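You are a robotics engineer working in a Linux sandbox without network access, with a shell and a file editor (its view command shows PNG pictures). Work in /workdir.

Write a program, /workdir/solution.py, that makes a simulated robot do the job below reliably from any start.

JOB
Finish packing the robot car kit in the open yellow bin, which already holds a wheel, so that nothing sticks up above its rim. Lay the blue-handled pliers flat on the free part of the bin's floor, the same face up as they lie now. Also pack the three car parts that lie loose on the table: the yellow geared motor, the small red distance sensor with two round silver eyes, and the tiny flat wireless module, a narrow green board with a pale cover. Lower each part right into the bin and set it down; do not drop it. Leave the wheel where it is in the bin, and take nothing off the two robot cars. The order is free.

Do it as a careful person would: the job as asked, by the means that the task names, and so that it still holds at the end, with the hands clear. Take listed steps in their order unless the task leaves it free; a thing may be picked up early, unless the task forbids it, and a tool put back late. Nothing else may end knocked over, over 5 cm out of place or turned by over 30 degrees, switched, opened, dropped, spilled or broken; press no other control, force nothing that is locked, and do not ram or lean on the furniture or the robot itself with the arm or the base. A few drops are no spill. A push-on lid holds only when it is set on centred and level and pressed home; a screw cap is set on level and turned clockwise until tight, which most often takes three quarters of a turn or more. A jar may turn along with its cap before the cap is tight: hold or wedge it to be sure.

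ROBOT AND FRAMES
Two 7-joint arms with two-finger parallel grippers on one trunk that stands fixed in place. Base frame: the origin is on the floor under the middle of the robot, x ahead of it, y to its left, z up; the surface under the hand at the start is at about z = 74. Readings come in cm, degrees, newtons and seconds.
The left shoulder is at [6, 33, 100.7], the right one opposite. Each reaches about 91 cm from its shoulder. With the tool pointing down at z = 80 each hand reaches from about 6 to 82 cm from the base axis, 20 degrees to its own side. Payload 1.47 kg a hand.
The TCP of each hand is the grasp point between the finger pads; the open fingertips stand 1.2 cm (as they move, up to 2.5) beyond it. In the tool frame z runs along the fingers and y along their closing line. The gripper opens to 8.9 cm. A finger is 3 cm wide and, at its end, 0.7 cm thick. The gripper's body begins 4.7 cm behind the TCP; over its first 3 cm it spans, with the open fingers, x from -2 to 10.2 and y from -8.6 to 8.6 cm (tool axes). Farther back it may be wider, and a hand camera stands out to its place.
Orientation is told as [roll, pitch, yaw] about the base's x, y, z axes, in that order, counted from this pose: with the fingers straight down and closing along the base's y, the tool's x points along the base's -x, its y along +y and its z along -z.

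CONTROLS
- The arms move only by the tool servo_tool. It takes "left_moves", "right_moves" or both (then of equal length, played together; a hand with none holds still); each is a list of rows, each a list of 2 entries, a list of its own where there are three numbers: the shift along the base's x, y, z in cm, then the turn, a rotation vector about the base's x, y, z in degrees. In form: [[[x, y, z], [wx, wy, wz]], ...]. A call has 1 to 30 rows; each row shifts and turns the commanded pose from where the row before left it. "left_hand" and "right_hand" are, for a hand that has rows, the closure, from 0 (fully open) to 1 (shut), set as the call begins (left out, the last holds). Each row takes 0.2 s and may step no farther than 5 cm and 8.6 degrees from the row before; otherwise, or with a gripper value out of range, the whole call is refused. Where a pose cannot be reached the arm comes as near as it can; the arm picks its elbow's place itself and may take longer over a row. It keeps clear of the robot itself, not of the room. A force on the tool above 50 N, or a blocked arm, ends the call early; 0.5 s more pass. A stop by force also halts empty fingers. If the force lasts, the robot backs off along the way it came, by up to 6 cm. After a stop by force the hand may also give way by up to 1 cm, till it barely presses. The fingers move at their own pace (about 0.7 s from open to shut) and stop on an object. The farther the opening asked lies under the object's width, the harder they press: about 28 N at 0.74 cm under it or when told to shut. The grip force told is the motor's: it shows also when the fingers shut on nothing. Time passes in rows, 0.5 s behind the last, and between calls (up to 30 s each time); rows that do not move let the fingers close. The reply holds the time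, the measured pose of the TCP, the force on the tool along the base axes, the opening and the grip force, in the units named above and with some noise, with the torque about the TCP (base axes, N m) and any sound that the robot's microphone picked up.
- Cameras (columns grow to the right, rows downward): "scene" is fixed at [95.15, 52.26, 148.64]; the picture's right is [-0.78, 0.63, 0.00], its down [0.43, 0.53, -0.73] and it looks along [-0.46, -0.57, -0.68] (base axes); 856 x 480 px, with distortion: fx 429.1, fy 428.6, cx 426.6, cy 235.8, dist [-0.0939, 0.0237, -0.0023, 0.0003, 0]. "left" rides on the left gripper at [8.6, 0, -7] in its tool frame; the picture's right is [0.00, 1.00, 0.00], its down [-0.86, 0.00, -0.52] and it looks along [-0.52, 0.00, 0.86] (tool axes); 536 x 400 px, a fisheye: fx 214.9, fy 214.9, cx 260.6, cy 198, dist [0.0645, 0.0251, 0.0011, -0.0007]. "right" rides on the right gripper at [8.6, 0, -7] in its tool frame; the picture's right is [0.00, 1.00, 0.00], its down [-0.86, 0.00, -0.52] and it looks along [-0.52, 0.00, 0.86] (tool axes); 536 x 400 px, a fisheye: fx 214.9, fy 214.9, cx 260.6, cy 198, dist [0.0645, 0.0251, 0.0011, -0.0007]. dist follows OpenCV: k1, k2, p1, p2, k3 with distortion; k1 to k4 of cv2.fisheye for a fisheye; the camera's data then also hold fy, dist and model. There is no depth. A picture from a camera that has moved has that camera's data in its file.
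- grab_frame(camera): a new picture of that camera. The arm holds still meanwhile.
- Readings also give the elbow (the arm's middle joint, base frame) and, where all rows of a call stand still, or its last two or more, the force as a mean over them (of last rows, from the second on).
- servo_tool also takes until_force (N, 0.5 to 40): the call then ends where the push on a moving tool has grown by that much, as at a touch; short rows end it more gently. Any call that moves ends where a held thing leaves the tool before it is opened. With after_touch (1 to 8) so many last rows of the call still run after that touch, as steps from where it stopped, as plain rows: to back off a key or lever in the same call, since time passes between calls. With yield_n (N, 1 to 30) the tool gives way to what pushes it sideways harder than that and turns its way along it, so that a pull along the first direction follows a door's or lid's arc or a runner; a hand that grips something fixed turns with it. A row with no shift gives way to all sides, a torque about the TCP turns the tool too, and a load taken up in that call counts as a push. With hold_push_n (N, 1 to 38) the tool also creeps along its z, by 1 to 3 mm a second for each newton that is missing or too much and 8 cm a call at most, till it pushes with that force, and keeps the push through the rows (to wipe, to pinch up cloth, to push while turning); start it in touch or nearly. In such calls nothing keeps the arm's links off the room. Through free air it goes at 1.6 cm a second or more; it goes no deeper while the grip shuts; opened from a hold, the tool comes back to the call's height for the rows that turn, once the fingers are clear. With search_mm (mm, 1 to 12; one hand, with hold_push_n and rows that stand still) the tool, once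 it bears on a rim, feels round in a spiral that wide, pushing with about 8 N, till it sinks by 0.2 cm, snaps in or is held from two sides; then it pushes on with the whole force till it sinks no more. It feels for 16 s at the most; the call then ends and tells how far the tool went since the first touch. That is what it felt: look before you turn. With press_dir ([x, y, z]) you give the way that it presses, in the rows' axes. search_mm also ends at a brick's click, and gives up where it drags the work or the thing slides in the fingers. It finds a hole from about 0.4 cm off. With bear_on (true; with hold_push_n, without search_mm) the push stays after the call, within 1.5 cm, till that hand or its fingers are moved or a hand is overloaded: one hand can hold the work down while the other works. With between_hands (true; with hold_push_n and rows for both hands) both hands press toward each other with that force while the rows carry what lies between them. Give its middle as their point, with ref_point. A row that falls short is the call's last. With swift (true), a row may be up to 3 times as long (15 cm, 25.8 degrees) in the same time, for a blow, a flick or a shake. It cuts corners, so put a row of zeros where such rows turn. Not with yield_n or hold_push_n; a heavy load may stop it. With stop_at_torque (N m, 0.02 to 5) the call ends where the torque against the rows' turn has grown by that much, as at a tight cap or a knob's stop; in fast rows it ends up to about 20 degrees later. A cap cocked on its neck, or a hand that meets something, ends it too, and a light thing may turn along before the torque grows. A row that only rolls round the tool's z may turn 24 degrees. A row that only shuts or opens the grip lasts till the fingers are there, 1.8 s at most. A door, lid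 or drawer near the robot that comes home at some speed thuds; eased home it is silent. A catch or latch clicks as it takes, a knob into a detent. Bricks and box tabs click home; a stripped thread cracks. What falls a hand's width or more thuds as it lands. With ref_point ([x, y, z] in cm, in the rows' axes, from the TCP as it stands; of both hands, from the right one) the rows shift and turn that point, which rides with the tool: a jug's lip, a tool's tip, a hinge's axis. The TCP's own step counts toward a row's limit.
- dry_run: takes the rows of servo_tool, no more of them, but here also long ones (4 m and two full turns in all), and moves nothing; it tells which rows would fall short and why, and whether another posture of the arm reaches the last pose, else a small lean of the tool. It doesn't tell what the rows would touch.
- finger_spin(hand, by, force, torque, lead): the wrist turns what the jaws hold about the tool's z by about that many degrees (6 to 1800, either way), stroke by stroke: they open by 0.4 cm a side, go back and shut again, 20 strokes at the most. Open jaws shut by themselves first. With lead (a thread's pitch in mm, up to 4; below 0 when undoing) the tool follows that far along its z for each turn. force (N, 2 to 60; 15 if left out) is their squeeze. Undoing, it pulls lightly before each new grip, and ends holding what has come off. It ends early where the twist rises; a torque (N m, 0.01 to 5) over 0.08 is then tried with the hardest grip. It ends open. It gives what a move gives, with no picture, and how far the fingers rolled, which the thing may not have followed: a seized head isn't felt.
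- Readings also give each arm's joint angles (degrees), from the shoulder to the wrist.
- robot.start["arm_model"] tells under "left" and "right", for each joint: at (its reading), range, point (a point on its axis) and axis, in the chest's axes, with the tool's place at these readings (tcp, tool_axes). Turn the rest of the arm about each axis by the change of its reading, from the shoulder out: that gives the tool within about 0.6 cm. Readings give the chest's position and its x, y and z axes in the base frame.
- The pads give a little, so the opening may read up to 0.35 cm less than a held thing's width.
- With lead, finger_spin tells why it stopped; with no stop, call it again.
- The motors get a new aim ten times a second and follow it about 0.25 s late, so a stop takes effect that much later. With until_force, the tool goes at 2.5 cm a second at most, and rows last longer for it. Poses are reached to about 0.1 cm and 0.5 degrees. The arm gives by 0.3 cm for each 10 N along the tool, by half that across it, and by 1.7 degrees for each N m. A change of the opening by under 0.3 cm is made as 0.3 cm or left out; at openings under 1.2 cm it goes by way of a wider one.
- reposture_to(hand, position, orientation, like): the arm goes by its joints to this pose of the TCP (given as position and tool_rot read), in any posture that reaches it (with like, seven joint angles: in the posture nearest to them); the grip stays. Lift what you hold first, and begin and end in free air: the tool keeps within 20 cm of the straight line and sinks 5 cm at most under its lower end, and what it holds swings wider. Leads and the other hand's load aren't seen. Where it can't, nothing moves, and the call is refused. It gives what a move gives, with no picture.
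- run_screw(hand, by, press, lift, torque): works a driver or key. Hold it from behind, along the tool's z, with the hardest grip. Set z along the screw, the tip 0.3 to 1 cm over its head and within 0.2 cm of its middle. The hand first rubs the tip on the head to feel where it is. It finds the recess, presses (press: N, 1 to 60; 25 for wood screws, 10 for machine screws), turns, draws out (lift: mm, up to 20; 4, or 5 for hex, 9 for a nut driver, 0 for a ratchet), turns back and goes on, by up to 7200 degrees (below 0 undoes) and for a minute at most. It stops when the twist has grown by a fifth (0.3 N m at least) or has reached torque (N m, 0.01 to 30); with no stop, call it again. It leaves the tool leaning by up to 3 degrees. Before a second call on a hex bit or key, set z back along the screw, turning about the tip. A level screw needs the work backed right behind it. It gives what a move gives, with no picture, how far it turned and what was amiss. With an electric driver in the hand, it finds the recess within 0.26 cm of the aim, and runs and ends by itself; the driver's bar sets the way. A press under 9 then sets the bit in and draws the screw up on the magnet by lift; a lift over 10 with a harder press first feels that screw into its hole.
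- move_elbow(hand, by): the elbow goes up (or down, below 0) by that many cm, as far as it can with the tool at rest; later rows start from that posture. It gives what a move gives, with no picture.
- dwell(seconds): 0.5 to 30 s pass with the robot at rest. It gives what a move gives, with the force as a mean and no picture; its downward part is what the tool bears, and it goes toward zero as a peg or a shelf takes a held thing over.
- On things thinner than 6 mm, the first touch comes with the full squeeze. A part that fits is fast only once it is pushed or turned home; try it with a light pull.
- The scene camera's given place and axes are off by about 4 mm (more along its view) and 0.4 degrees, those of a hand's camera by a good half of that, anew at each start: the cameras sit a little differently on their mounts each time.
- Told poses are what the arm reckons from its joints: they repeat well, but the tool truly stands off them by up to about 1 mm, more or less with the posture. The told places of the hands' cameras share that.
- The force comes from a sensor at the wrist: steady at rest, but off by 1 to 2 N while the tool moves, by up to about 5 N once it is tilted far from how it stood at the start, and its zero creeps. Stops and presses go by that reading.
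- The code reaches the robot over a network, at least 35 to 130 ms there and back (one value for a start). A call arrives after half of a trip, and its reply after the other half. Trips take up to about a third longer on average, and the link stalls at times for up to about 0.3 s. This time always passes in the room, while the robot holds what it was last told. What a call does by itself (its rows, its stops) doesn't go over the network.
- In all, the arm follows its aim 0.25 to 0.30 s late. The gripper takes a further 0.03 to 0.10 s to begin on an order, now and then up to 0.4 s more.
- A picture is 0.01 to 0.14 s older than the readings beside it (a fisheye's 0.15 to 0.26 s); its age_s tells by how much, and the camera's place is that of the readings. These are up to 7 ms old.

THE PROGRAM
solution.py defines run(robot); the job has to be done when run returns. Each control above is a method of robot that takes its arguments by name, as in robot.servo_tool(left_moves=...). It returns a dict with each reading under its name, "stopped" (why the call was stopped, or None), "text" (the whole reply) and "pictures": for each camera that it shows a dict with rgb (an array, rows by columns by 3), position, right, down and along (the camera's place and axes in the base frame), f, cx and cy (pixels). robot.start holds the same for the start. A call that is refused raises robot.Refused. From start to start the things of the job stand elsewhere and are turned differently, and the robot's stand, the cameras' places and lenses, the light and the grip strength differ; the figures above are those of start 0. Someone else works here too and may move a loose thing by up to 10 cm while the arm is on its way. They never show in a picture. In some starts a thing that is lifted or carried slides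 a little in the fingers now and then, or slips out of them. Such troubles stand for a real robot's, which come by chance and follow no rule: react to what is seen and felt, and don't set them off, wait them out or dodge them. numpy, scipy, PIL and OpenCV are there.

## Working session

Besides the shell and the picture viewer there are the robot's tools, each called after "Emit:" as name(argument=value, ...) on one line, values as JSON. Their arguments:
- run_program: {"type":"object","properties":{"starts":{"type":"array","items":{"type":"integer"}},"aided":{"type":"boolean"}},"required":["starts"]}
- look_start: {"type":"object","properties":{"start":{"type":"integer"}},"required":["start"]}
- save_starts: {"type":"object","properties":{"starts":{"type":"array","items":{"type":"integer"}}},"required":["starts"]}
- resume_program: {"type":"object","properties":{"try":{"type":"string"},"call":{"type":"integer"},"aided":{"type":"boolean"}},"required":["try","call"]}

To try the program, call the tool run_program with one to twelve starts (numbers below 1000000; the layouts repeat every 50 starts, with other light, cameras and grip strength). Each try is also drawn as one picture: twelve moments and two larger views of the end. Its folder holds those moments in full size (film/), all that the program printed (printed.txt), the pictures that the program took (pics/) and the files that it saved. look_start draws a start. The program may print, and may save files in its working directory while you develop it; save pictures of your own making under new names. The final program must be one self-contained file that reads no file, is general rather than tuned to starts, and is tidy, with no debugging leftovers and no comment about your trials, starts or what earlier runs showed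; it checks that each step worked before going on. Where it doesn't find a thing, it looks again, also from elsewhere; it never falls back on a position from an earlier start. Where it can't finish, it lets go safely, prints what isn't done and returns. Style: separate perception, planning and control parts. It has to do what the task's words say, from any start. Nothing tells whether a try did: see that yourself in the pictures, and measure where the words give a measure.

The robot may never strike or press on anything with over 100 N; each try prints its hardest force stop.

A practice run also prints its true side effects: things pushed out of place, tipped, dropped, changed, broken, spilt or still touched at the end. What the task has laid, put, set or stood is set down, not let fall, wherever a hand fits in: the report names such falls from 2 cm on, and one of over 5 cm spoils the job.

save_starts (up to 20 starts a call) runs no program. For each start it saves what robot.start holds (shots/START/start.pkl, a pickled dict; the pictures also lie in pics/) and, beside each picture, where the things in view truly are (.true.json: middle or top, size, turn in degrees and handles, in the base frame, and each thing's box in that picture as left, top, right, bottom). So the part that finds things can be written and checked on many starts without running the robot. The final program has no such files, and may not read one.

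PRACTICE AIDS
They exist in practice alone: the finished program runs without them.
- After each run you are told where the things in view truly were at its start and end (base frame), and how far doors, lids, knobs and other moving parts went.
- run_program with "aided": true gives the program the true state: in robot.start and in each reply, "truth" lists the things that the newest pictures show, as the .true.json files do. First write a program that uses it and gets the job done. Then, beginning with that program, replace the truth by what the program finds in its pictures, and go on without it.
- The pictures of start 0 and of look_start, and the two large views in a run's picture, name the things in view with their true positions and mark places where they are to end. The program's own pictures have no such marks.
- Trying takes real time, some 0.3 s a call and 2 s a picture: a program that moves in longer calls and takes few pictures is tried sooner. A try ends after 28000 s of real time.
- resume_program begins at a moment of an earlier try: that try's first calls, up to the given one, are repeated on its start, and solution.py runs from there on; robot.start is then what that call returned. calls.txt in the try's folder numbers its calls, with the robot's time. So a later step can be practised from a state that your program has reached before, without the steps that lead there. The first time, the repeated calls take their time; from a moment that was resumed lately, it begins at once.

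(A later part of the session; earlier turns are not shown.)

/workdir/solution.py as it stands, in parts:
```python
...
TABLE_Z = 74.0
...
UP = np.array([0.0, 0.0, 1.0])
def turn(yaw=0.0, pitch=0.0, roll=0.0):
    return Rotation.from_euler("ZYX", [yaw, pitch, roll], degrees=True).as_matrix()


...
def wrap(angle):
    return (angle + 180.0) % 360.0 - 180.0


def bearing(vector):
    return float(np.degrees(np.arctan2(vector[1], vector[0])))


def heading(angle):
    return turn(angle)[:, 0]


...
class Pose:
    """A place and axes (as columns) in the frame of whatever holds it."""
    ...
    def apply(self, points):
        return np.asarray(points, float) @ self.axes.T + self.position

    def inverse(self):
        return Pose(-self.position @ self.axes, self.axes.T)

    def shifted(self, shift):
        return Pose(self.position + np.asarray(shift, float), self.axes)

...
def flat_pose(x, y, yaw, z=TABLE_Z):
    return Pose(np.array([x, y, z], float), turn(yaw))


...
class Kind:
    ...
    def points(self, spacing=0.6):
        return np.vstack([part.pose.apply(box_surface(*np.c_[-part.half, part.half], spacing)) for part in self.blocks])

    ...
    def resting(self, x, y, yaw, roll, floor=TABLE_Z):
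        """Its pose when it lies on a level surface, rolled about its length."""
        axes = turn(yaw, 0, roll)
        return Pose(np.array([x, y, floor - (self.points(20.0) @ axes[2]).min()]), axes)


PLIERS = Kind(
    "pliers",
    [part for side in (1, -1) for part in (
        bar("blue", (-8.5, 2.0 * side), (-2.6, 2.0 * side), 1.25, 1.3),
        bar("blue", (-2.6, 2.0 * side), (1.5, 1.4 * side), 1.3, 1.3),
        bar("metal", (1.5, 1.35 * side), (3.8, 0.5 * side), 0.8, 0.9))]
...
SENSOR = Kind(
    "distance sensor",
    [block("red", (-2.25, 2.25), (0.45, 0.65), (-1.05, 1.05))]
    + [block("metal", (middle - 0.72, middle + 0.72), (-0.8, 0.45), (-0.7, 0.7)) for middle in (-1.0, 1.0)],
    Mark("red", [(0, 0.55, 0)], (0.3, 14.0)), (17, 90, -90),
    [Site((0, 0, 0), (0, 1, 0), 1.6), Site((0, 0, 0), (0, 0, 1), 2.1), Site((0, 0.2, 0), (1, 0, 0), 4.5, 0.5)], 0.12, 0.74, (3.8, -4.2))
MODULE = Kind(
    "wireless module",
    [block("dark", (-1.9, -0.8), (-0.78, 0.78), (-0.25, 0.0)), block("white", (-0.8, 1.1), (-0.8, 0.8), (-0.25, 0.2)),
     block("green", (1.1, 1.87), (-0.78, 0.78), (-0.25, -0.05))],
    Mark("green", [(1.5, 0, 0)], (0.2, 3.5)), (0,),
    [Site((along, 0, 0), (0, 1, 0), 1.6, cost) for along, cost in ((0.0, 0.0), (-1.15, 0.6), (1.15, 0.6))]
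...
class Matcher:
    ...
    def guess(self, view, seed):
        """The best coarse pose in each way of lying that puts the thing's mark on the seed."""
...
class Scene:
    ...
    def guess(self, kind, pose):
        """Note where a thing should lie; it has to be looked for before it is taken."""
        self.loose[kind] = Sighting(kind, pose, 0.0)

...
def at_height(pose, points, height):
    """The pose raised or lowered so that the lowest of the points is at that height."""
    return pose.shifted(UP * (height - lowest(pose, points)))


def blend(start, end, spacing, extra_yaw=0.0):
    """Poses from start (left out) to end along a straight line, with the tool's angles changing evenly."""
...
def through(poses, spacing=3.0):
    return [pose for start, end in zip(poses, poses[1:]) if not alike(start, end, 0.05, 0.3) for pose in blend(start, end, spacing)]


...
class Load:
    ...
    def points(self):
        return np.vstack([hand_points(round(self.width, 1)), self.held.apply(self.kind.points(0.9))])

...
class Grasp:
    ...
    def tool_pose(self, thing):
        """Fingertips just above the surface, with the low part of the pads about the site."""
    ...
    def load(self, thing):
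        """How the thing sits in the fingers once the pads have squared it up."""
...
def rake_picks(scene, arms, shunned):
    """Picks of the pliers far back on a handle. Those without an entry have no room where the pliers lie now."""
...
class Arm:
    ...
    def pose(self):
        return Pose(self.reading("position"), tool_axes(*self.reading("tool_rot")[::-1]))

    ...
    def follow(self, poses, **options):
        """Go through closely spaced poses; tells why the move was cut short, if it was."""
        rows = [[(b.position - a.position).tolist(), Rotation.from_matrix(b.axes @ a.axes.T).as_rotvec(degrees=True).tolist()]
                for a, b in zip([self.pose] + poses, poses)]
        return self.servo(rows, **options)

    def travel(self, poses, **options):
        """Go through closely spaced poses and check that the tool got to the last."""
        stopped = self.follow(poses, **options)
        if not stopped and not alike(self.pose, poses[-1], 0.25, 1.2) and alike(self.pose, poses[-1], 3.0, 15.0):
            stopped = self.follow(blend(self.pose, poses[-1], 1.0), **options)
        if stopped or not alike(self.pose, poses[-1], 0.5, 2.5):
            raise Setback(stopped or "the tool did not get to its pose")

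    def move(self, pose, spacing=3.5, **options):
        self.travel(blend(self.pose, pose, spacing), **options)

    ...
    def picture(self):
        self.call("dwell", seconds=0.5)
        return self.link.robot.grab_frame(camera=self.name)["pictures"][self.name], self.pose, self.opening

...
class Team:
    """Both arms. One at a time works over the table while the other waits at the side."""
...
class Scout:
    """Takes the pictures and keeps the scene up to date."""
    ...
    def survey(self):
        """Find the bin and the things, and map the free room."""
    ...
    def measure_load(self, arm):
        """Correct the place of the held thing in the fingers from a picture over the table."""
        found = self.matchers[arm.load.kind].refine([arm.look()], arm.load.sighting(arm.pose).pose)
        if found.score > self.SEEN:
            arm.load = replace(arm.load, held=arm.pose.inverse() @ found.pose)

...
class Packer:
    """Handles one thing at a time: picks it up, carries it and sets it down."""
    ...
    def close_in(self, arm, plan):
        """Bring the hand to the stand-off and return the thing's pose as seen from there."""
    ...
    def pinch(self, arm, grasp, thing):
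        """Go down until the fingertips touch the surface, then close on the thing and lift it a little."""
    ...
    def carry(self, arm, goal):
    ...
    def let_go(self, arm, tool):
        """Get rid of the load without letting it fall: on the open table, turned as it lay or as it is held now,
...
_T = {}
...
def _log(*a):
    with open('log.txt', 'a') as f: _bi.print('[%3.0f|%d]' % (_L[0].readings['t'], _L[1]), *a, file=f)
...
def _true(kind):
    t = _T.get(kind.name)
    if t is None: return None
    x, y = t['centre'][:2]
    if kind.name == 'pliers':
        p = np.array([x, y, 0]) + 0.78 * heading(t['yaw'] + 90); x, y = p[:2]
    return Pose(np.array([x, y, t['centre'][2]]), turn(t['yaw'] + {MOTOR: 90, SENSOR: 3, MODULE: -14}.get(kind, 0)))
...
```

View /workdir/pics/a.png

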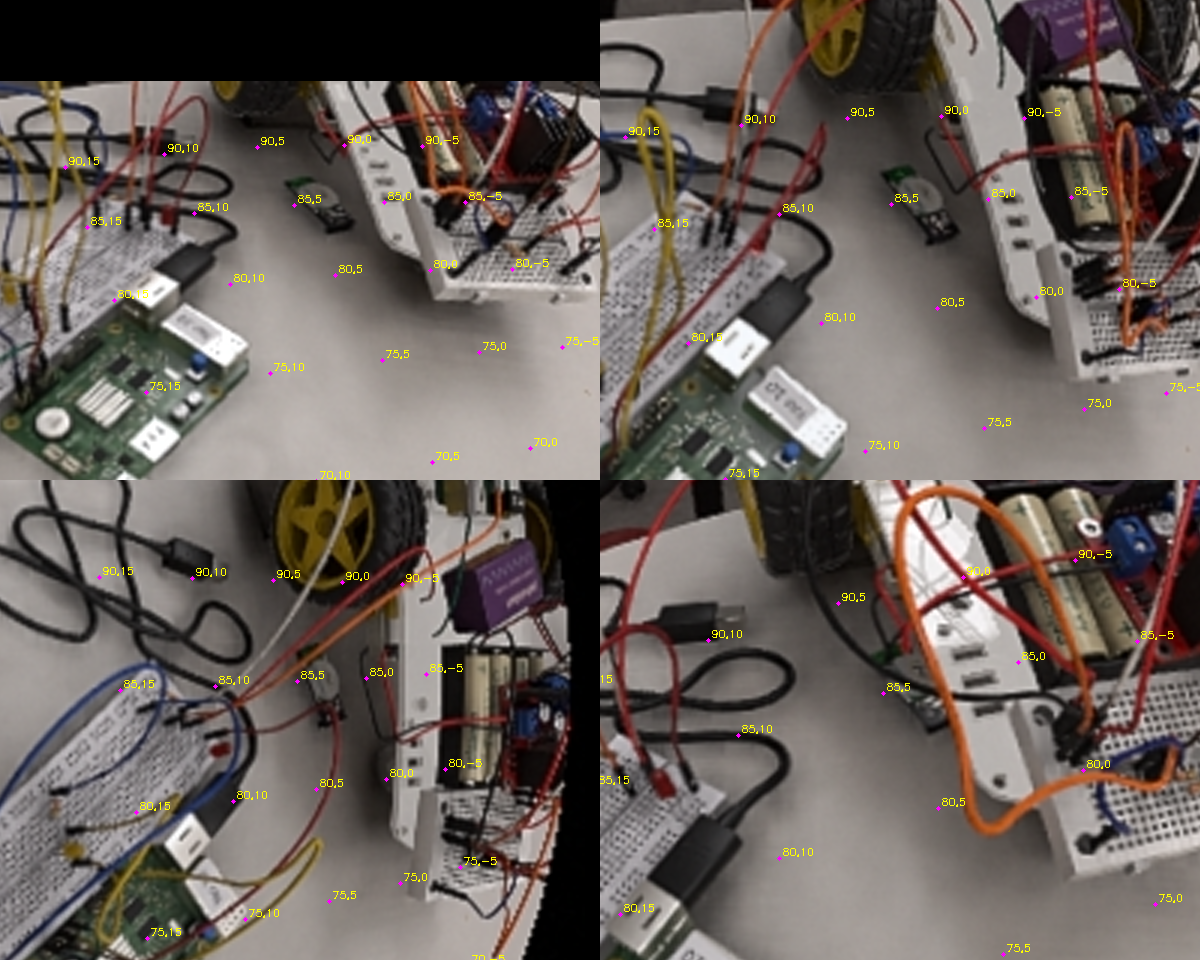

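```bash
cd /workdir; cat dev/hooks.py; cat try.sh build.sh; ls dev/x_* ; cat dev/data.py | head -40
```

```text
# ---------------- DEV HOOKS ----------------
import builtins as _bi, pickle as _pk, time as _tm
np.set_printoptions(precision=2, suppress=True, linewidth=170)
_T = {}
_N = [0]
_L = [None, 0]
_t0 = _tm.process_time()
def _log(*a):
    with open('log.txt', 'a') as f: _bi.print('[%3.0f|%d]' % (_L[0].readings['t'], _L[1]), *a, file=f)
def print(*a): _log('!!', *a)
_call = Link.call
def _lcall(self, control, **k):
    _L[0] = self; _L[1] += 1
    r = _call(self, control, **k)
    if r and 'as much as was asked' not in r: _log('STOP', control, r[:160])
    return r
Link.call = _lcall
def _true(kind):
    t = _T.get(kind.name)
    if t is None: return None
    x, y = t['centre'][:2]
    if kind.name == 'pliers':
        p = np.array([x, y, 0]) + 0.78 * heading(t['yaw'] + 90); x, y = p[:2]
    return Pose(np.array([x, y, t['centre'][2]]), turn(t['yaw'] + {MOTOR: 90, SENSOR: 3, MODULE: -14}.get(kind, 0)))
def _cmp(kind, pose):
    t = _true(kind)
    return '' if t is None else 'err %s %.0f tilt %s/%.0f' % (pose.position - t.position, wrap(bearing(pose.axes[:, 0]) - bearing(t.axes[:, 0])), _T[kind.name]['tilt'], np.degrees(np.arccos(np.clip(pose.axes[2, 2], -1, 1))))
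def _picture(self):
    self.call("dwell", seconds=0.5)
    r = self.link.robot.grab_frame(camera=self.name); _L[1] += 1
    if r.get('truth'): _T.clear()
    for t in r.get('truth') or []:
        if 'centre' in t: _T[t['name']] = t
    p = r['pictures'][self.name]
    ld = self.load and dict(kind=self.load.kind.name, held=(self.load.held.position, self.load.held.axes), site=self.load.site.point)
    sc = _SC[0] and dict(bin=(_SC[0].bin_pose.position, _SC[0].bin_pose.axes), packed={k.name: (v.position, v.axes) for k, v in _SC[0].packed.items()})
    _pk.dump(dict(p, hand=self.name, tool=(self.pose.position, self.pose.axes), w=self.opening, truth=r.get('truth'), stage=_STAGE[-1], load=ld, scene=sc), open('v%03d.pkl' % _N[0], 'wb')); _N[0] += 1
    if self.load: _log('  held #%d w %.2f' % (_N[0] - 1, self.opening), _cmp(self.load.kind, self.pose @ self.load.held))
    return p, self.pose, self.opening
Arm.picture = _picture
_STAGE = ['']
_SC = [None]
def _wrap(cls, name, after=None):
    if not hasattr(cls, name): return
    f = getattr(cls, name)
    def g(self, *a, **k):
        _STAGE.append(name)
        try: r = f(self, *a, **k)
        finally: _STAGE.pop()
        if after:
            m = after(self, r, *a, **k)
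            if m is not None: _log(name, m)
        return r
    setattr(cls, name, g)
def _plan(self, p, *a):
    if p is None: return None
    g = p.grasp
    return '%s %s site %s flip %d skew %d tilt %d lean %d play %.1f strain %.2f cost %.2f lvl %.1f -> %s%s' % (g.kind.name[:6], p.hand, np.array(g.site.point[:2] + (g.site.width,)), g.flip, g.skew, g.tilt, g.lean, g.play, p.strain, p.cost, p.level, 'FETCH' if p.target is None else '%s %s' % (p.target.position[:2], tool_angles(p.target.axes)), '')
def _binerr(self):
    _SC[0] = self.scene
    b = self.scene.bin_pose; t = _T.get('parts bin')
    return '%s %.1f %s' % (b.position[:2], bearing(b.axes[:, 0]), '' if t is None else 'true %s %s' % (t['centre'][:2], t['yaw']))
def _loose(s, k): return '%.2f %s' % (s.scene.loose[k].score, s.scene.loose[k].pose.position[:2]) if k in s.scene.loose else '-'
def _packed(s, k): return _cmp(k, s.scene.bin_pose @ s.scene.packed[k]) + ' at %s' % s.scene.packed[k].position if k in s.scene.packed else 'not packed'
_wrap(Scout, 'survey', lambda s, r: _binerr(s) + ' wheel %s ' % s.scene.wheel + ' | '.join(k.name[:4] + ' ' + _loose(s, k) for k in KINDS))
_wrap(Packer, 'plan', _plan)
_locate = Scout.locate
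def _loc(s, k):
    n = _N[0]; _STAGE.append('search')
    try: _locate(s, k)
    finally:
        _STAGE.pop()
        if _N[0] > n: _log('search #%d-%d' % (n, _N[0] - 1), _loose(s, k))
Scout.locate = _loc
_wrap(Scout, 'measure_load', lambda s, r, arm: _cmp(arm.load.kind, arm.pose @ arm.load.held))
_wrap(Packer, 'close_in', lambda s, r, arm, p: '#%d %.2f %s' % (_N[0] - 1, s.scene.loose[p.grasp.kind].score, _cmp(p.grasp.kind, r)))
def _pinch(s, r, arm, g, thing):
    ob = s.scene.obstacle_field(); c = clearance(ob, [arm.pose], arm.points)
    if c < 0.6: _log('!! tight lift %.2f intr %.1f' % (c, intrusion(ob, headroom(ob), through([g.tool_pose(thing), arm.pose], 0.5), arm.points)))
    return 'w %.2f held %s' % (arm.opening, arm.load.held.position)
_wrap(Packer, 'pinch', _pinch)
_wu = way_up
def way_up(k, ob, pose, points, h):
    r = _wu(k, ob, pose, points, h)
    if r is None and _STAGE[-1] not in ('plan', '', 'search'): _log('!! no way up in', _STAGE[-1], '%.2f' % clearance(ob, [pose], points))
    return r
_wrap(Packer, 'carry', lambda s, r, arm, *a: 'w %.2f q %s elbow z %.0f' % (arm.opening, arm.reading('joint angles').round(), arm.reading('elbow')[2]))
_mob = Scout.measure_over_bin
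def _mob2(s, arm):
    h = arm.load.held; _mob(s, arm); _log('measure_bin', _binerr(s))
    if arm.load.held is not h: _log('!! load corrected by', arm.load.held.position - h.position, angle_between(arm.load.held.axes, h.axes))
Scout.measure_over_bin = _mob2
_wrap(Packer, 'lower', lambda s, r, arm, pose, *a, **k: '%s early %.2f at %s %s F %s w %.2f' % (r, _Z[0] - pose.position[2], (s.scene.bin_pose.inverse() @ pose).position, tool_angles(pose.axes).round(), arm.reading('force'), arm.opening))
_wrap(Packer, 'stow')
_wrap(Scout, 'confirm', lambda s, r, k: '#%d %s %s bin %s' % (_N[0] - 1, s.scene.done(k), _packed(s, k), _binerr(s)))
_wrap(Packer, 'put_on_table', lambda *a: '')
_wrap(Packer, 'let_go', lambda *a: '')
_wrap(Packer, 'lay_ready', lambda s, r, g, c: _log('!! LAID READY', g.flip, g.tilt, c, _loose(s, PLIERS)))

import gzip as _gz
_init = Setback.__init__
def _sinit(self, *a):
    _init(self, *a)
    if _SC[0] is not None:
        s = _SC[0]; P = lambda p: (p.position, p.axes)
        arms = _TEAM[0].arms
        d = dict(bin=P(s.bin_pose), wheel=s.wheel, solid=np.packbits(s.clutter.solid), table=s.clutter.table, loose={k.name: P(v.pose) for k, v in s.loose.items()},
                 packed={k.name: P(v) for k, v in s.packed.items()}, readings={k: v for k, v in _L[0].readings.items() if k != 'pictures'},
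                 start={k: v for k, v in _L[0].robot.start.items() if k != 'pictures'},
                 loads={n: (a.load.kind.name, a.load.kind.sites.index(a.load.site), P(a.load.held), a.load.width, a.load.up) for n, a in arms.items() if a.load})
        _pk.dump(d, _gz.open('scene%03d.gz' % _L[1], 'wb'))
    _log('  setback', str(self)[:60], 'in', _STAGE[-1])
Setback.__init__ = _sinit
_TEAM = [None]
_wrap(Team, '__init__', lambda s, *a: _TEAM.__setitem__(0, s))

_Z = [0]
_servo = Arm.servo
def _sv(self, rows, **o):
    r = _servo(self, rows, **o)
    if 'until_force' in o: _Z[0] = self.pose.position[2]
    return r
Arm.servo = _sv

def _scene(robot):
    _L[1] += 1
    return robot.grab_frame(camera='scene')['pictures']['scene']
def _proj(p, pts):
    loc = (np.array(pts, float) - p['position']) @ np.array([p['right'], p['down'], p['along']]).T
    K = np.array([[p['f'], 0, p['cx']], [0, p['fy'], p['cy']], [0, 0, 1]])
    return cv2.projectPoints(loc, np.zeros(3), np.zeros(3), K, np.array(p['dist'], float))[0][:, 0]
class _Watch:
    def __init__(s, robot, bx):
        s.robot = robot; p = _scene(robot); s.g = cv2.cvtColor(p['rgb'], cv2.COLOR_RGB2GRAY); s.C = []
        for xs in ((46, 54), (56, 64)):
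            m = np.zeros_like(s.g); cv2.fillConvexPoly(m, cv2.convexHull(_proj(p, lattice(xs, [3, 10], [79, 81]) + [*bx, 0]).astype(np.int32)), 1)
            s.C.append(cv2.goodFeaturesToTrack(s.g, 60, 0.02, 3, mask=m))
        s.k = np.linalg.norm(np.array([bx[0] + 52, bx[1] + 6, 80]) - p['position']) / p['f']
    def __call__(s):
        g = cv2.cvtColor(_scene(s.robot)['rgb'], cv2.COLOR_RGB2GRAY); out = []
        for c in s.C:
            if c is None: out.append(-1); continue
            n, ok, _ = cv2.calcOpticalFlowPyrLK(s.g, g, c, None, winSize=(11, 11), maxLevel=2)
            out.append(np.linalg.norm(np.median((n - c)[:, 0], 0)) * s.k)
        return '%.1f/%.1f' % tuple(out)
_W = [None]
_rake = Packer.rake
def _wrake(self, arm, stroke):
    s = stroke
    if not _W[0]: _W[0] = _Watch(arm.link.robot, self.scene.bin_pose.position[:2])
    _log('!! RAKE tilt %.0f course %d side %d len %d swing %d at %.1f to %s' % (tool_angles(s.tool_poses(arm.load)[0].axes)[1], s.course, s.side, s.length, s.swing, s.contact, s.track[-1].position[:2].round(1)))
    try: return _rake(self, arm, s)
    finally:
        _log('!! car moved', _W[0]()); arm.picture()
Packer.rake = _wrake
#!/bin/bash
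cd /workdir; ./build.sh; cat dev/sol.py dev/hooks.py > solution.py; python3 -c "import solution"
#!/bin/bash
cd /workdir; export LC_ALL=C; cat src/[a-z]*_*.py > ${1:-dev/sol.py}
dev/x_rake.py
dev/x_slide.py
import sys; sys.path.insert(0,'/workdir/dev'); sys.path.insert(0,'/workdir')
import numpy as np, cv2, glob, pickle, time
from cam import snaps, tile
from truth import truth, start
import sol
from sol import *
RUNS={int(r.split('start')[1]):r for r in sorted(glob.glob('/workdir/runs/005_*')+glob.glob('/workdir/runs/010_*'))}
RUNS=dict(sorted(RUNS.items()))
def tool(st,h):
    r=st[h+'_tool_rot']; return Pose(np.array(st[h+'_position'],float),tool_axes(r[2],r[1],r[0]))
def load(s):
    S=snaps(RUNS[s])
    for f,p in zip(sorted(glob.glob(RUNS[s]+'/snap_*.pkl')),S):
        h=p['hand']=f.split('/')[-1].split('_')[2]; p['tool']=tool(p['state'],h); p['w']=p['state'][h+'_grip_width']
    return S
def views(s,cal=True):
    S=load(s); st=start(s); C={}
    for h in('left','right'):
        C[h]=Camera(st['pictures'][h],tool(st,h))
        if cal: C[h].calibrate([p for p in S if p['hand']==h and p['tag']=='survey'])
    V=[]
    for p in S:
        v=View(C[p['hand']],p,p['tool'],p['w']); v.tag=p['tag']; v.rgb=p['rgb']; v.w=p['w']; V.append(v)
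    for h in('left','right'):
        v=View(C[h],st['pictures'][h],tool(st,h),8.9); v.tag='start'; v.rgb=st['pictures'][h]['rgb']; V.append(v)
    return V
def over(v):
    im=v.rgb[...,::-1].copy(); im[v.bare]=(im[v.bare]*[.6,1,.6]).astype('u1'); im[~v.visible]//=3; return im
def truepose(t):
    n=t['name']; x,y=t['centre'][:2]
    if n=='pliers':
        p=np.array([x,y,0])+0.78*heading(t['yaw']+90); return PLIERS.resting(p[0],p[1],t['yaw'],0)
    if n=='geared motor': return MOTOR.resting(x,y,t['yaw']+90,0)
    if n=='distance sensor': return SENSOR.resting(x,y,t['yaw']+3,17)
    return MODULE.resting(x,y,t['yaw']-14,0)
def show(M,v,pose,R=40,z=3,txt=''):
    c=v.pixels(pose.position); g=M.outline((pose.position-v.pose.position)@pose.axes)
    A=np.array([[z,0,(R-c[0])*z],[0,z,(R-c[1])*z]])
    im=cv2.warpAffine(np.ascontiguousarray(v.rgb[...,::-1]),A,(2*R*z,2*R*z),flags=cv2.INTER_CUBIC)
    for q in v.pixels(pose.apply(g['rim'][::5])): cv2.circle(im,tuple(((q-c+R)*z).round().astype(int)),0,(255,0,255),-1)
```

```bash
cd /workdir; cat src/a_head.py src/b_geometry.py
```

```text
"""Pack the pliers, the geared motor, the distance sensor and the wireless module into the yellow bin.

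Parts: geometry (hand, arm, things, bin), perception (hand cameras only), planning (grasps, set-downs,
viewpoints) and control (moves and the job itself). Lengths are in cm, angles in degrees, forces in N.
"""
import contextlib
import functools
import heapq
import itertools
from dataclasses import dataclass, field, replace

import cv2
import numpy as np
from scipy import ndimage
from scipy.optimize import minimize
from scipy.spatial.transform import Rotation

# ======================================================================================================
# Geometry
# ======================================================================================================

TABLE_Z = 74.0
FULL_OPENING = 8.9
FINGERS_DOWN = np.diag([-1.0, 1.0, -1.0])
UP = np.array([0.0, 0.0, 1.0])


def turn(yaw=0.0, pitch=0.0, roll=0.0):
    return Rotation.from_euler("ZYX", [yaw, pitch, roll], degrees=True).as_matrix()


def tool_axes(yaw, tilt=0.0, lean=0.0):
    """Tool axes as columns. Tilt raises the camera's side, lean turns about the fingers' width."""
    return turn(yaw, tilt, lean) @ FINGERS_DOWN


def tool_angles(axes):
    """Yaw, tilt and lean of the tool."""
    return Rotation.from_matrix(axes @ FINGERS_DOWN).as_euler("ZYX", degrees=True)


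def wrap(angle):
    return (angle + 180.0) % 360.0 - 180.0


def bearing(vector):
    return float(np.degrees(np.arctan2(vector[1], vector[0])))


def heading(angle):
    return turn(angle)[:, 0]


def steps(low, high, spacing):
    return np.linspace(low, high, int(np.ceil(abs(high - low) / spacing - 1e-6)) + 1)


def lattice(*axes):
    return np.stack(np.meshgrid(*axes, indexing="ij"), -1).reshape(-1, len(axes)).astype(float)


def segment(a, b, spacing):
    a, b = np.asarray(a, float), np.asarray(b, float)
    return np.linspace(a, b, len(steps(0, np.linalg.norm(b - a), spacing)))


def polyline(corners, spacing):
    return np.vstack([segment(a, b, spacing) for a, b in zip(corners[:-1], corners[1:])])


def box_surface(x, y, z, spacing):
    points = lattice(*(steps(*span, spacing) for span in (x, y, z)))
    low, high = points.min(0), points.max(0)
    return points[(np.isclose(points, low) | np.isclose(points, high)).any(1)]


@dataclass
class Pose:
    """A place and axes (as columns) in the frame of whatever holds it."""
    position: np.ndarray
    axes: np.ndarray

    def apply(self, points):
        return np.asarray(points, float) @ self.axes.T + self.position

    def inverse(self):
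        return Pose(-self.position @ self.axes, self.axes.T)

    def shifted(self, shift):
        return Pose(self.position + np.asarray(shift, float), self.axes)

    def __matmul__(self, other):
        return Pose(self.apply(other.position), self.axes @ other.axes)


def angle_between(first, second):
    return np.degrees(np.arccos(np.clip(((first * second).sum() - 1) / 2, -1, 1)))


def alike(a, b, distance=0.8, angle=25.0):
    return np.linalg.norm(a.position - b.position) < distance and angle_between(a.axes, b.axes) < angle


def flat_pose(x, y, yaw, z=TABLE_Z):
    return Pose(np.array([x, y, z], float), turn(yaw))


def tip_reach(opening):
    """How far the fingertips stand beyond the TCP; the linkage pushes them out as they close."""
    return np.sqrt(5.5 ** 2 - (opening / 2 - 0.9) ** 2) - 3.0


def finger_parts(opening):
    """Point sets of the tips, shanks and links of both fingers, in the tool frame."""
    tip, inner = tip_reach(opening), opening / 2
    knuckle = np.array([0.0, 5.3 + 0.42 * opening, -3.6 - 0.25 * opening])
    link = polyline([[0, inner + 0.2, tip - 4], [0, inner + 1.5, tip - 3.3], knuckle,
                     [0, 5.0, knuckle[2] - 2.3]], 0.7)
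    parts = [box_surface((-1.5, 1.5), (inner, inner + 0.7), (tip - 1.0, tip), 0.75),
             box_surface((-1.5, 1.5), (inner, inner + 1.0), (tip - 4.0, tip - 1.0), 1.0),
             np.vstack([link + [side, 0, 0] for side in (-0.6, 0.6)])]
    return parts + [part * [1, -1, 1] for part in parts]


def body_points():
    """Surface points of the gripper's body, its camera and the wrist flange, in the tool frame."""
    parts = [box_surface((-5.7, -3.3), (-1.6, 1.6), (-11.6, -8.0), 1.2),
             lattice(steps(-2, 3, 1.7), steps(-4, 4, 1.6), [-4.6]),
             segment([3.6, 0, -11.3], [8, 0, -8.4], 0.6)]
    for z in steps(-4.6, -15.1, 1.0):
        share = (-4.6 - z) / 10.5
        back, front = -2 - 1.7 * share, 3 + 0.7 * share
        half, cut = 5.25 - 0.55 * share ** 2, 0.8 + 1.7 * share
        side = polyline([[back, 0, z], [back, half - cut, z], [back + cut, half, z], [front - cut, half, z],
                         [front, half - cut, z], [front, 0, z]], 1.3)
        parts += [side, side * [1, -1, 1]]
    for y in (-1.3, 0.0, 1.3):
        parts.append(polyline([[7.4, y, -7.5], [9.6, y, -6.3], [10.9, y, -8.3], [8.9, y, -9.5], [7.4, y, -7.5]], 1.0))
    circle = np.array([heading(angle) for angle in range(0, 360, 20)])
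    parts += [circle * 4.6 + [0, 0, z] for z in steps(-16.5, -28.5, 1.5)]
    return np.unique(np.vstack(parts).round(2), axis=0)


BODY_POINTS = body_points()


@functools.lru_cache(maxsize=None)
def hand_points(opening):
    return np.vstack(finger_parts(opening) + [BODY_POINTS])


class Kinematics:
    """One arm's chain, built from the robot's own model."""

    def __init__(self, start, hand):
        model = start["arm_model"][hand]
        chest = Pose(np.array(start["chest position"]), np.array(start["chest axes"]).T)
        self.at = np.radians(model["at"])
        self.low, self.high = np.radians(model["range"]).T + [[0.06], [-0.06]]
        self.high[3] = min(self.high[3], np.radians(170))
        self.points = chest.apply(model["point"])
        self.axes = np.array(model["axis"]) @ chest.axes.T
        self.axes /= np.linalg.norm(self.axes, axis=1, keepdims=True)
        self.tool = chest @ Pose(np.array(model["tcp"]),
                                 Rotation.from_matrix(np.array(model["tool_axes"]).T).as_matrix())
        self.shoulder = self.points[0]

    def forward(self, joints):
        """The tool's pose, and a point on and the direction of each joint's axis."""
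        rotation, shift = np.eye(3), np.zeros(3)
        points, axes = np.zeros((7, 3)), np.zeros((7, 3))
        for i, step in enumerate(Rotation.from_rotvec(self.axes * (joints - self.at)[:, None]).as_matrix()):
            points[i], axes[i] = rotation @ self.points[i] + shift, rotation @ self.axes[i]
            rotation = rotation @ step
            shift = points[i] - rotation @ self.points[i]
        return Pose(shift, rotation) @ self.tool, points, axes

    def tracks(self, joints, poses):
        """Whether the arm can go through the poses without a jump of its joints or a straight wrist."""
        for pose in poses:
            last, joints = joints, self.solve(pose, joints)
            if joints is None or np.abs(joints - last).max() > 0.7 or joints[5] < 0.1:
                return False
        return True

    def elbow_up(self, pose):
        """Rough joint angles for a pose, with the elbow up."""
        azimuth = bearing(pose.position - 28 * pose.axes[:, 2] - self.shoulder)
        joints = np.array([np.radians(azimuth) * self.axes[0, 2], 0.3, 0.0, 1.6, 0.0, 1.2, 0.0])
        tool, _, axes = self.forward(joints)
        joints[6] = np.radians(wrap(tool_angles(pose.axes)[0] - tool_angles(tool.axes)[0])) * np.sign(axes[6, 2])
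        return joints

    def solve(self, pose, near=None):
        """Joint angles (radians) for the pose, elbow up or near the given ones; None where it is out of reach."""
        joints = self.elbow_up(pose) if near is None else near
        for _ in range(40):
            joints = np.clip(joints, self.low, self.high)
            tool, points, axes = self.forward(joints)
            error = np.r_[pose.position - tool.position,
                          20 * Rotation.from_matrix(pose.axes @ tool.axes.T).as_rotvec()]
            if np.linalg.norm(error) < 0.05:
                return joints
            jacobian = np.vstack([np.cross(axes, tool.position - points).T, 20 * axes.T])
            jacobian[:, 2] = 0.0
            step = np.linalg.solve(jacobian.T @ jacobian + 0.5 * np.eye(7), jacobian.T @ error)
            joints = joints + step * min(1.0, 0.4 / np.abs(step).max())
        return None
```

```bash
cd /workdir; cat > dev/x_pull.py <<'E'

def run(robot):
    team = Team(robot); scout = Scout(team); scout.survey(); P = Packer(team, scout); sc = scout.scene
    picks = [p for p in rake_picks(sc, P.chains, []) if p.entry and p.hand == 'left' and p.grasp.tilt == 30]
    def fwd(p): return p.grasp.load(sc.loose[PLIERS].pose).held.axes[0, 0]
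    _log([(p.grasp.flip, p.grasp.site.point, round(fwd(p), 2)) for p in picks])
    pick = [p for p in picks if p.grasp.load(sc.loose[PLIERS].pose).held.axes[2, 0] > 0][0]
    arm = team.arms['left']
    P.pinch(arm, pick.grasp, P.close_in(arm, pick))
    m = sc.loose.pop(MODULE).pose
    for pitch, dc in ((10, 0), (16, 0), (24, 0), (32, 0), (16, 30), (24, -30)):
        course = wrap(2 * bearing(m.axes[:, 0])) / 2 + dc
        course = float(np.clip(course, -45, 65))
        along = heading(course)
        pts = m.apply(MODULE.points(0.2)); side = np.abs((pts - m.position) @ heading(course + 90)) < 0.6
        far = ((pts[side] - m.position) @ along).max()
        def tool(d, z):
            axes = turn(course, pitch, 8.0 * arm.load.site.free_side[1])
            tip = m.position + along * (far + 0.5 + 0.3 / np.tan(np.radians(pitch)) - d)
            pl = at_height(Pose(tip - 8.6 * axes[:, 0], axes), PLIERS.points(20.0), TABLE_Z + z)
            return pl @ arm.load.held.inverse()
        P.carry(arm, tool(0, 3)); scout.measure_load(arm)
        arm.move(tool(0, 1.5))
        r = arm.follow(blend(arm.pose, tool(0, -0.3), 0.15), until_force=4.0)
        z = arm.pose.position[2] - tool(0, 0).position[2]
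        arm.picture()
        arm.travel(through([arm.pose, tool(5, z + 0.1)], 0.4), until_force=6.0)
        arm.picture()
        arm.move(arm.pose.shifted(UP * 3)); arm.move(arm.pose.shifted(-3 * along)); arm.picture()
        t = _true(MODULE); t = MODULE.resting(*t.position[:2], bearing(t.axes[:, 0]), 0)
        d = t.position - m.position
        _log('!! PULL pitch', pitch, 'rel %.0f' % (wrap(2 * (course - bearing(m.axes[:, 0]))) / 2), 'stop', bool(r), 'z %.2f' % z, 'moved along %.1f across %.1f turn %.0f' % (d @ along, d @ heading(course + 90), wrap(bearing(t.axes[:, 0]) - bearing(m.axes[:, 0]))), t.position)
        m = t
    P.let_go(arm, pick.grasp.tool_pose(flat_pose(60, 5, 0, 74.8)))
E
./try.sh; cat dev/x_pull.py >> solution.py
```

```text
(no output)
```

Emit:
run_program(starts=[89], aided=true)

```text
start 89: the program crashed; ended at 153 s after 108 calls; force stops 0; side effects: pliers/arm is still touched; pliers doesn't lie flat; picture: runs/038_start89/film.png
truly, at the start (base frame, cm): pliers middle [60.1, 4.7, 74.8], turned -88.0 degrees; parts bin top [41.0, 10.0, 74.4], turned 0.0 degrees; wireless module middle [72.2, 24.7, 74.3], turned 51.0 degrees; parts bin middle [41.0, 10.0, 80.2], turned 0.0 degrees; geared motor middle [50.1, -18.0, 75.1], turned -25.0 degrees; distance sensor middle [74.7, 8.9, 74.9], turned -113.0 degrees; spare wheel middle [44.4, 15.5, 75.6], turned -90.0 degrees; empty tape core middle [58.5, -15.5, 74.9], turned -90.0 degrees
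truly, at the end (base frame, cm): pliers middle [53.8, 4.6, 81.0], turned 75.0 degrees; wireless module middle [56.8, 11.6, 74.3], turned 59.0 degrees; parts bin middle [37.3, 8.7, 80.2], turned -4.0 degrees; geared motor middle [50.1, -18.0, 75.1], turned -25.0 degrees; distance sensor middle [74.7, 8.9, 74.9], turned -113.0 degrees; marker pen middle [58.3, 26.1, 74.9], turned -84.0 degrees; insulating tape middle [64.0, -9.0, 74.9], turned -90.0 degrees; empty tape core middle [58.5, -15.5, 74.9], turned -90.0 degrees; tester plunger middle [62.5, -22.3, 75.9], slid to -0.0 (shut 0.0, open 0.8); battery tester middle [62.5, -26.5, 75.3], turned -90.0 degrees; cross screwdriver middle [57.5, 43.0, 75.5], turned -78.0 degrees; jumper wire middle [87.9, 12.3, 82.7]; jumper wire middle [85.0, -10.0, 80.9]; jumper wire middle [85.2, -10.4, 80.3]; jumper wire middle [88.9, 10.6, 80.9]; jumper wire middle [87.3, -6.3, 81.5]
truly, parts that move: kitchen scale tare button slides from 0 (shut) to 2 (open) mm: -0 at the start, -0 to -0 on the way, -0 at the end; tester plunger slides from 0 (shut) to 8 (open) mm: -0 at the start, -0 to -0 on the way, -0 at the end; test wheel turns from 0 (shut) to 360 (open) degrees: -0 at the start, -0 to -0 on the way, -0 at the end; voltage dial turns from 0 (shut) to 270 (open) degrees: 0 at the start, 0 to 0 on the way, 0 at the end; supply switch turns from -12 (shut) to 12 (open) degrees: -12 at the start, -12 to -12 on the way, -12 at the end; caster fork turns from 0 (shut) to 360 (open) degrees: -0.3 at the start, -0.3 to -0.3 on the way, -0.3 at the end; caster wheel turns from 0 (shut) to 360 (open) degrees: 2.8 at the start, 2.8 to 2.8 on the way, 2.8 at the end; upload button slides from 0 (shut) to 1 (open) mm: -0 at the start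, -0 to -0 on the way, -0 at the end
Traceback (most recent call last):
  File "solution.py", line 2287, in run
    P.carry(arm, tool(0, 3)); scout.measure_load(arm)
    ~~~~~~~^^^^^^^^^^^^^^^^^
  File "solution.py", line 2158, in g
    try: r = f(self, *a, **k)
             ~^^^^^^^^^^^^^^^
  File "solution.py", line 1946, in carry
    raise Setback("there is no clear way to carry it")
<run_path>.Setback: there is no clear way to carry it
```

```bash
cd /workdir; cut -c1-200 runs/038_start89/log.txt; cat runs/038_start89/printed.txt | tail
```

```text
[ 42|38] survey [41.01 10.07] 0.1 true [41.0, 10.0] 0.0 wheel [3.5 5.5] wire 0.68 [72.34 24.75] | plie 0.88 [61.03  4.84] | gear 0.74 [ 50.28 -17.75] | dist 0.89 [74.86  8.95]
[ 42|38] [(1, (-3.2, 1.92, 0), np.float64(0.86)), (-1, (-3.2, 1.92, 0), np.float64(-0.86)), (1, (-3.2, -1.92, 0), np.float64(0.86)), (-1, (-3.2, -1.92, 0), np.float64(-0.86))]
[ 67|44] close_in #12 0.92 err [ 0.   -0.15  0.  ] -1 tilt 1/0
[ 79|50] pinch w 1.40 held [2.21 1.58 3.89]
[ 86|51] carry w 1.40 q [ 46.  31. -34. 118.  24.  17.  30.] elbow z 124
[ 87|53]   held #13 w 1.40 err [ 0.06  0.09 -0.04] 1 tilt 12/13
[ 87|53] measure_load err [ 0.09  0.   -0.04] 1 tilt 12/13
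[ 92|57]   held #14 w 1.40 err [-0.06  0.09 -0.12] 1 tilt 10/13
[ 96|60]   held #15 w 1.40 err [ 0.01  0.11 -0.14] 1 tilt 10/13
[ 99|64]   held #16 w 1.40 err [-0.03  0.11 -0.15] 1 tilt 10/13
[ 99|64] !! PULL pitch 10 rel 0 stop False z -0.22 moved along -5.1 across -0.1 turn 3 [68.2  21.7  74.25]
[102|65] carry w 1.40 q [ 52.  25. -36. 122.  19.  22.  39.] elbow z 126
[103|67]   held #17 w 1.40 err [ 0.05  0.06 -0.11] 2 tilt 15/18
[103|67] measure_load err [ 0.03 -0.01 -0.11] 1 tilt 15/18
[108|71]   held #18 w 1.40 err [-0.03 -0.01 -0.08] 1 tilt 15/18
[112|74]   held #19 w 1.40 err [-0.03  0.04 -0.09] 1 tilt 15/18
[115|78]   held #20 w 1.40 err [-0.04 -0.01 -0.1 ] 1 tilt 15/18
[115|78] !! PULL pitch 16 rel 0 stop False z -0.33 moved along -5.3 across -0.1 turn 1 [64.1  18.4  74.25]
[118|79] carry w 1.40 q [ 54.  19. -35. 122.  20.  32.  43.] elbow z 127
[119|81]   held #21 w 1.40 err [ 0.04  0.07 -0.02] 1 tilt 23/25
[119|81] measure_load err [ 0.04  0.1  -0.02] 1 tilt 23/25
[124|85]   held #22 w 1.40 err [-0.03  0.03 -0.05] 1 tilt 22/25
[128|88]   held #23 w 1.40 err [ 0.02  0.11 -0.02] 1 tilt 23/25
[131|92]   held #24 w 1.40 err [ 0.01  0.05 -0.03] 1 tilt 23/26
[131|92] !! PULL pitch 24 rel 0 stop False z -0.23 moved along -4.9 across -0.0 turn 7 [60.3  15.3  74.25]
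[131|92] !! no way up in carry -0.26
[131|92] !! no way up in carry -0.26
[131|92] !! no way up in carry -0.26
[131|92] !! no way up in carry -0.26
[131|92] !! no way up in carry -0.26
[131|92] !! no way up in carry -0.26
[131|92] !! no way up in carry -0.26
[131|92] !! no way up in carry -0.26
[131|92] !! no way up in carry -0.26
[131|92] !! no way up in carry -0.26
[140|95] carry w 1.40 q [ 36.  14. -15. 122.  15.  37.  56.] elbow z 128
[141|97]   held #25 w 1.40 err [-1.71  1.36  0.32] -29 tilt 32/33
[141|97] measure_load err [-1.49  1.43  0.32] -30 tilt 32/33
[146|101]   held #26 w 1.35 err [-1.49  1.35  0.24] -29 tilt 30/33
[150|104]   held #27 w 1.35 err [-1.52  1.39  0.28] -29 tilt 30/33
[153|108]   held #28 w 1.35 err [-1.39  1.65  0.72] -29 tilt 33/33
[153|108] !! PULL pitch 32 rel 0 stop False z -0.21 moved along -5.1 across -0.1 turn -1 [56.8  11.6  74.25]
[153|108] !! no way up in carry -0.26
[153|108] !! no way up in carry -0.24
[153|108] !! no way up in carry -0.26
[153|108] !! no way up in carry -0.24
[153|108] !! no way up in carry -0.26
[153|108] !! no way up in carry -0.24
[153|108] !! no way up in carry -0.26
[153|108] !! no way up in carry -0.24
[153|108] !! no way up in carry -0.26
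[153|108] !! no way up in carry -0.24
[153|108] !! no way up in carry -0.26
[153|108] !! no way up in carry -0.24
[153|108] !! no way up in carry -0.26
[153|108] !! no way up in carry -0.24
[153|108] !! no way up in carry -0.26
[153|108] !! no way up in carry -0.24
[153|108] !! no way up in carry -0.26
[153|108] !! no way up in carry -0.24
[153|108] !! no way up in carry -0.24
[153|108]   setback there is no clear way to carry it in carry
  File "solution.py", line 2287, in run
    P.carry(arm, tool(0, 3)); scout.measure_load(arm)
    ~~~~~~~^^^^^^^^^^^^^^^^^
  File "solution.py", line 2158, in g
    try: r = f(self, *a, **k)
             ~^^^^^^^^^^^^^^^
  File "solution.py", line 1946, in carry
    raise Setback("there is no clear way to carry it")
<run_path>.Setback: there is no clear way to carry it
```

```bash
cd /workdir; cat > dev/x_pull.py <<'E'

def run(robot):
    team = Team(robot); scout = Scout(team); scout.survey(); P = Packer(team, scout); sc = scout.scene
    picks = [p for p in rake_picks(sc, P.chains, []) if p.entry and p.hand == 'left' and p.grasp.tilt == 30]
    pick = [p for p in picks if p.grasp.load(sc.loose[PLIERS].pose).held.axes[0, 0] < 0][0]
    arm = team.arms['left']
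    P.pinch(arm, pick.grasp, P.close_in(arm, pick))
    tests = {MODULE: ((12, 0, 0.0, 180), (12, 0, 0.0, 0), (20, 0, 0.0, 150), (20, 0, 0.0, -30), (16, 0, -1.2, 180), (16, 0, 0.0, 0), (16, 0, 0, -90), (30, 0, 0, 180)),
             SENSOR: ((12, 0, 0.0, 180), (12, 0, 0.0, 0), (20, -30, 0.0, 180), (20, -30, 0.0, 0), (12, 30, 0.0, 180))}
    for kind in (MODULE, SENSOR):
      m = sc.loose.pop(kind).pose
      for pitch, course, off, way in tests[kind]:
        along = heading(course); top = m.apply(kind.points(20.0))[:, 2].max()
        spot = m.position + off * m.axes[:, 0] * np.sign(m.axes[:, 0] @ along)
        def tool(d, z):
            axes = turn(course, pitch, 8.0 * arm.load.site.free_side[1])
            tip = np.r_[spot[:2], top + z] + heading(course + way) * d
            pl = Pose(tip - axes @ [8.4, 0, -0.4], axes)
            return pl @ arm.load.held.inverse()
        P.carry(arm, tool(0, 3)); scout.measure_load(arm)
        arm.move(tool(0, 1.0))
        r = arm.follow(blend(arm.pose, tool(0, -0.5), 0.15), until_force=4.0)
        z = arm.pose.position[2] - tool(0, 0).position[2]
        arm.picture()
        arm.travel(through([arm.pose, tool(5, z - 0.15)], 0.4), until_force=6.0)
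        arm.picture()
        arm.move(arm.pose.shifted(UP * 3)); arm.picture()
        t = _true(kind); t = kind.resting(*t.position[:2], bearing(t.axes[:, 0]), 17 * (kind is SENSOR))
        d = t.position - m.position
        _log('!! DRAG', kind.name[:4], 'pitch', pitch, 'off', off, 'way', way, 'rel %.0f' % (wrap(2 * (course - bearing(m.axes[:, 0]))) / 2), 'stop', bool(r), 'z %.2f' % z, 'moved along %.1f across %.1f turn %.0f' % (d @ heading(course + way), d @ heading(course + way + 90), wrap(bearing(t.axes[:, 0]) - bearing(m.axes[:, 0]))), t.position, 'tilt', _T[kind.name]['tilt'], _T[kind.name]['centre'][2])
        m = t
      sc.guess(kind, m)
    P.let_go(arm, pick.grasp.tool_pose(flat_pose(60, 5, 0, 74.8)))
E
./try.sh; cat dev/x_pull.py >> solution.py
```

```text
(no output)
```

Emit:
run_program(starts=[89], aided=true)

```text
start 89: the program crashed; ended at 95 s after 53 calls; force stops 0; side effects: pliers/arm is still touched; pliers doesn't lie flat; picture: runs/039_start89/film.png
truly, at the start (base frame, cm): pliers middle [60.1, 4.7, 74.8], turned -88.0 degrees; parts bin top [41.0, 10.0, 74.4], turned 0.0 degrees; wireless module middle [72.2, 24.7, 74.3], turned 51.0 degrees; parts bin middle [41.0, 10.0, 80.2], turned 0.0 degrees; geared motor middle [50.1, -18.0, 75.1], turned -25.0 degrees; distance sensor middle [74.7, 8.9, 74.9], turned -113.0 degrees; spare wheel middle [44.4, 15.5, 75.6], turned -90.0 degrees; empty tape core middle [58.5, -15.5, 74.9], turned -90.0 degrees
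truly, at the end (base frame, cm): pliers middle [61.6, 22.2, 83.8], turned 0.0 degrees; wireless module middle [72.2, 24.7, 74.3], turned 51.0 degrees; parts bin middle [41.0, 10.0, 80.2], turned 0.0 degrees; geared motor middle [50.1, -18.0, 75.1], turned -25.0 degrees; distance sensor middle [74.7, 8.9, 74.9], turned -113.0 degrees; marker pen middle [58.0, 26.0, 74.9], turned -70.0 degrees; cross screwdriver middle [57.5, 43.0, 75.5], turned -78.0 degrees; computer power plug middle [80.1, 31.2, 74.4], turned -54.0 degrees; upload button middle [85.2, 28.1, 75.1], slid to -0.0 (shut 0.0, open 0.1); jumper wire middle [84.6, 36.1, 77.4]; jumper wire middle [87.1, 32.6, 81.0]; single-board computer middle [85.1, 30.7, 75.0], turned -54.0 degrees; jumper wire middle [85.2, 37.3, 78.1]; indicator light middle [84.0, 39.3, 76.0], turned -54.0 degrees; jumper wire middle [89.1, 29.8, 80.0]; jumper wire middle [88.6, 34.5, 80.2]
truly, parts that move: kitchen scale tare button slides from 0 (shut) to 2 (open) mm: -0 at the start, -0 to -0 on the way, -0 at the end; tester plunger slides from 0 (shut) to 8 (open) mm: -0 at the start, -0 to -0 on the way, -0 at the end; test wheel turns from 0 (shut) to 360 (open) degrees: -0 at the start, -0 to -0 on the way, -0 at the end; voltage dial turns from 0 (shut) to 270 (open) degrees: 0 at the start, 0 to 0 on the way, 0 at the end; supply switch turns from -12 (shut) to 12 (open) degrees: -12 at the start, -12 to -12 on the way, -12 at the end; caster fork turns from 0 (shut) to 360 (open) degrees: -0.3 at the start, -0.3 to -0.3 on the way, -0.3 at the end; upload button slides from 0 (shut) to 1 (open) mm: -0 at the start, -0 to -0 on the way, -0 at the end
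Traceback (most recent call last):
  File "solution.py", line 2285, in run
    P.carry(arm, tool(0, 3)); scout.measure_load(arm)
    ~~~~~~~^^^^^^^^^^^^^^^^^
  File "solution.py", line 2158, in g
    try: r = f(self, *a, **k)
             ~^^^^^^^^^^^^^^^
  File "solution.py", line 1949, in carry
    arm.travel(through([arm.pose, arm.load.cradled(top), top, goal]) if arm.load.site.free_side else blend(arm.pose, goal, 3.0))
    ~~~~~~~~~~^^^^^^^^^^^^^^^^^^^^^^^^^^^^^^^^^^^^^^^^^^^^^^^^^^^^^^^^^^^^^^^^^^^^^^^^^^^^^^^^^^^^^^^^^^^^^^^^^^^^^^^^^^^^^^^^^^
  File "solution.py", line 1581, in travel
    raise Setback(stopped or "the tool did not get to its pose")
<run_path>.Setback: the tool did not get to its pose
```

```bash
cd /workdir; grep -E 'DRAG|measure_load|setback' runs/039_start89/log.txt | cut -c1-200
```

```text
[ 95|53]   setback the tool did not get to its pose in carry
```

```bash
cd /workdir; sed -i 's/held.axes\[0, 0\] < 0\]/held.axes[0, 0] > 0]/' dev/x_pull.py; ./try.sh; cat dev/x_pull.py >> solution.py
```

```text
(no output)
```

Emit:
run_program(starts=[89], aided=true)

```text
start 89: the program ran to its end; ended at 294 s after 226 calls; force stops 0; side effects: none; picture: runs/040_start89/film.png
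truly, at the start (base frame, cm): pliers middle [60.1, 4.7, 74.8], turned -88.0 degrees; parts bin top [41.0, 10.0, 74.4], turned 0.0 degrees; wireless module middle [72.2, 24.7, 74.3], turned 51.0 degrees; parts bin middle [41.0, 10.0, 80.2], turned 0.0 degrees; geared motor middle [50.1, -18.0, 75.1], turned -25.0 degrees; distance sensor middle [74.7, 8.9, 74.9], turned -113.0 degrees; spare wheel middle [44.4, 15.5, 75.6], turned -90.0 degrees; empty tape core middle [58.5, -15.5, 74.9], turned -90.0 degrees
truly, at the end (base frame, cm): pliers middle [65.4, 1.5, 74.8], turned 0.0 degrees; wireless module middle [72.3, 22.0, 74.3], turned 67.0 degrees; parts bin middle [41.0, 10.0, 80.2], turned 0.0 degrees; geared motor middle [50.1, -18.0, 75.1], turned -25.0 degrees; distance sensor middle [74.7, 8.9, 74.9], turned -113.0 degrees; insulating tape middle [64.0, -9.0, 74.9], turned -90.0 degrees; marker pen middle [56.1, 26.3, 74.8], turned -68.0 degrees; empty tape core middle [58.5, -15.5, 74.9], turned -90.0 degrees; tester plunger middle [62.5, -22.3, 75.9], slid to -0.0 (shut 0.0, open 0.8); jumper wire middle [87.9, 12.3, 82.7]; jumper wire middle [88.9, 10.6, 80.9]; jumper wire middle [85.0, -10.0, 80.9]; jumper wire middle [87.3, -6.3, 81.5]; jumper wire middle [85.2, -10.4, 80.3]; jumper wire middle [88.0, -5.3, 81.4]; parked car battery clip middle [86.4, -9.4, 80.0], turned -81.0 degrees
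truly, parts that move: kitchen scale tare button slides from 0 (shut) to 2 (open) mm: -0 at the start, -0 to -0 on the way, -0 at the end; caster fork turns from 0 (shut) to 360 (open) degrees: -0.3 at the start, -0.3 to -0.3 on the way, -0.3 at the end; tester plunger slides from 0 (shut) to 8 (open) mm: -0 at the start, -0 to -0 on the way, -0 at the end; test wheel turns from 0 (shut) to 360 (open) degrees: -0 at the start, -0 to -0 on the way, -0 at the end; voltage dial turns from 0 (shut) to 270 (open) degrees: 0 at the start, 0 to 0 on the way, 0 at the end; supply switch turns from -12 (shut) to 12 (open) degrees: -12 at the start, -12 to -12 on the way, -12 at the end; caster wheel turns from 0 (shut) to 360 (open) degrees: 2.8 at the start, 2.8 to 2.8 on the way, 2.8 at the end; upload button slides from 0 (shut) to 1 (open) mm: -0 at the start, -0 to -0 on the way, -0 at the end
```

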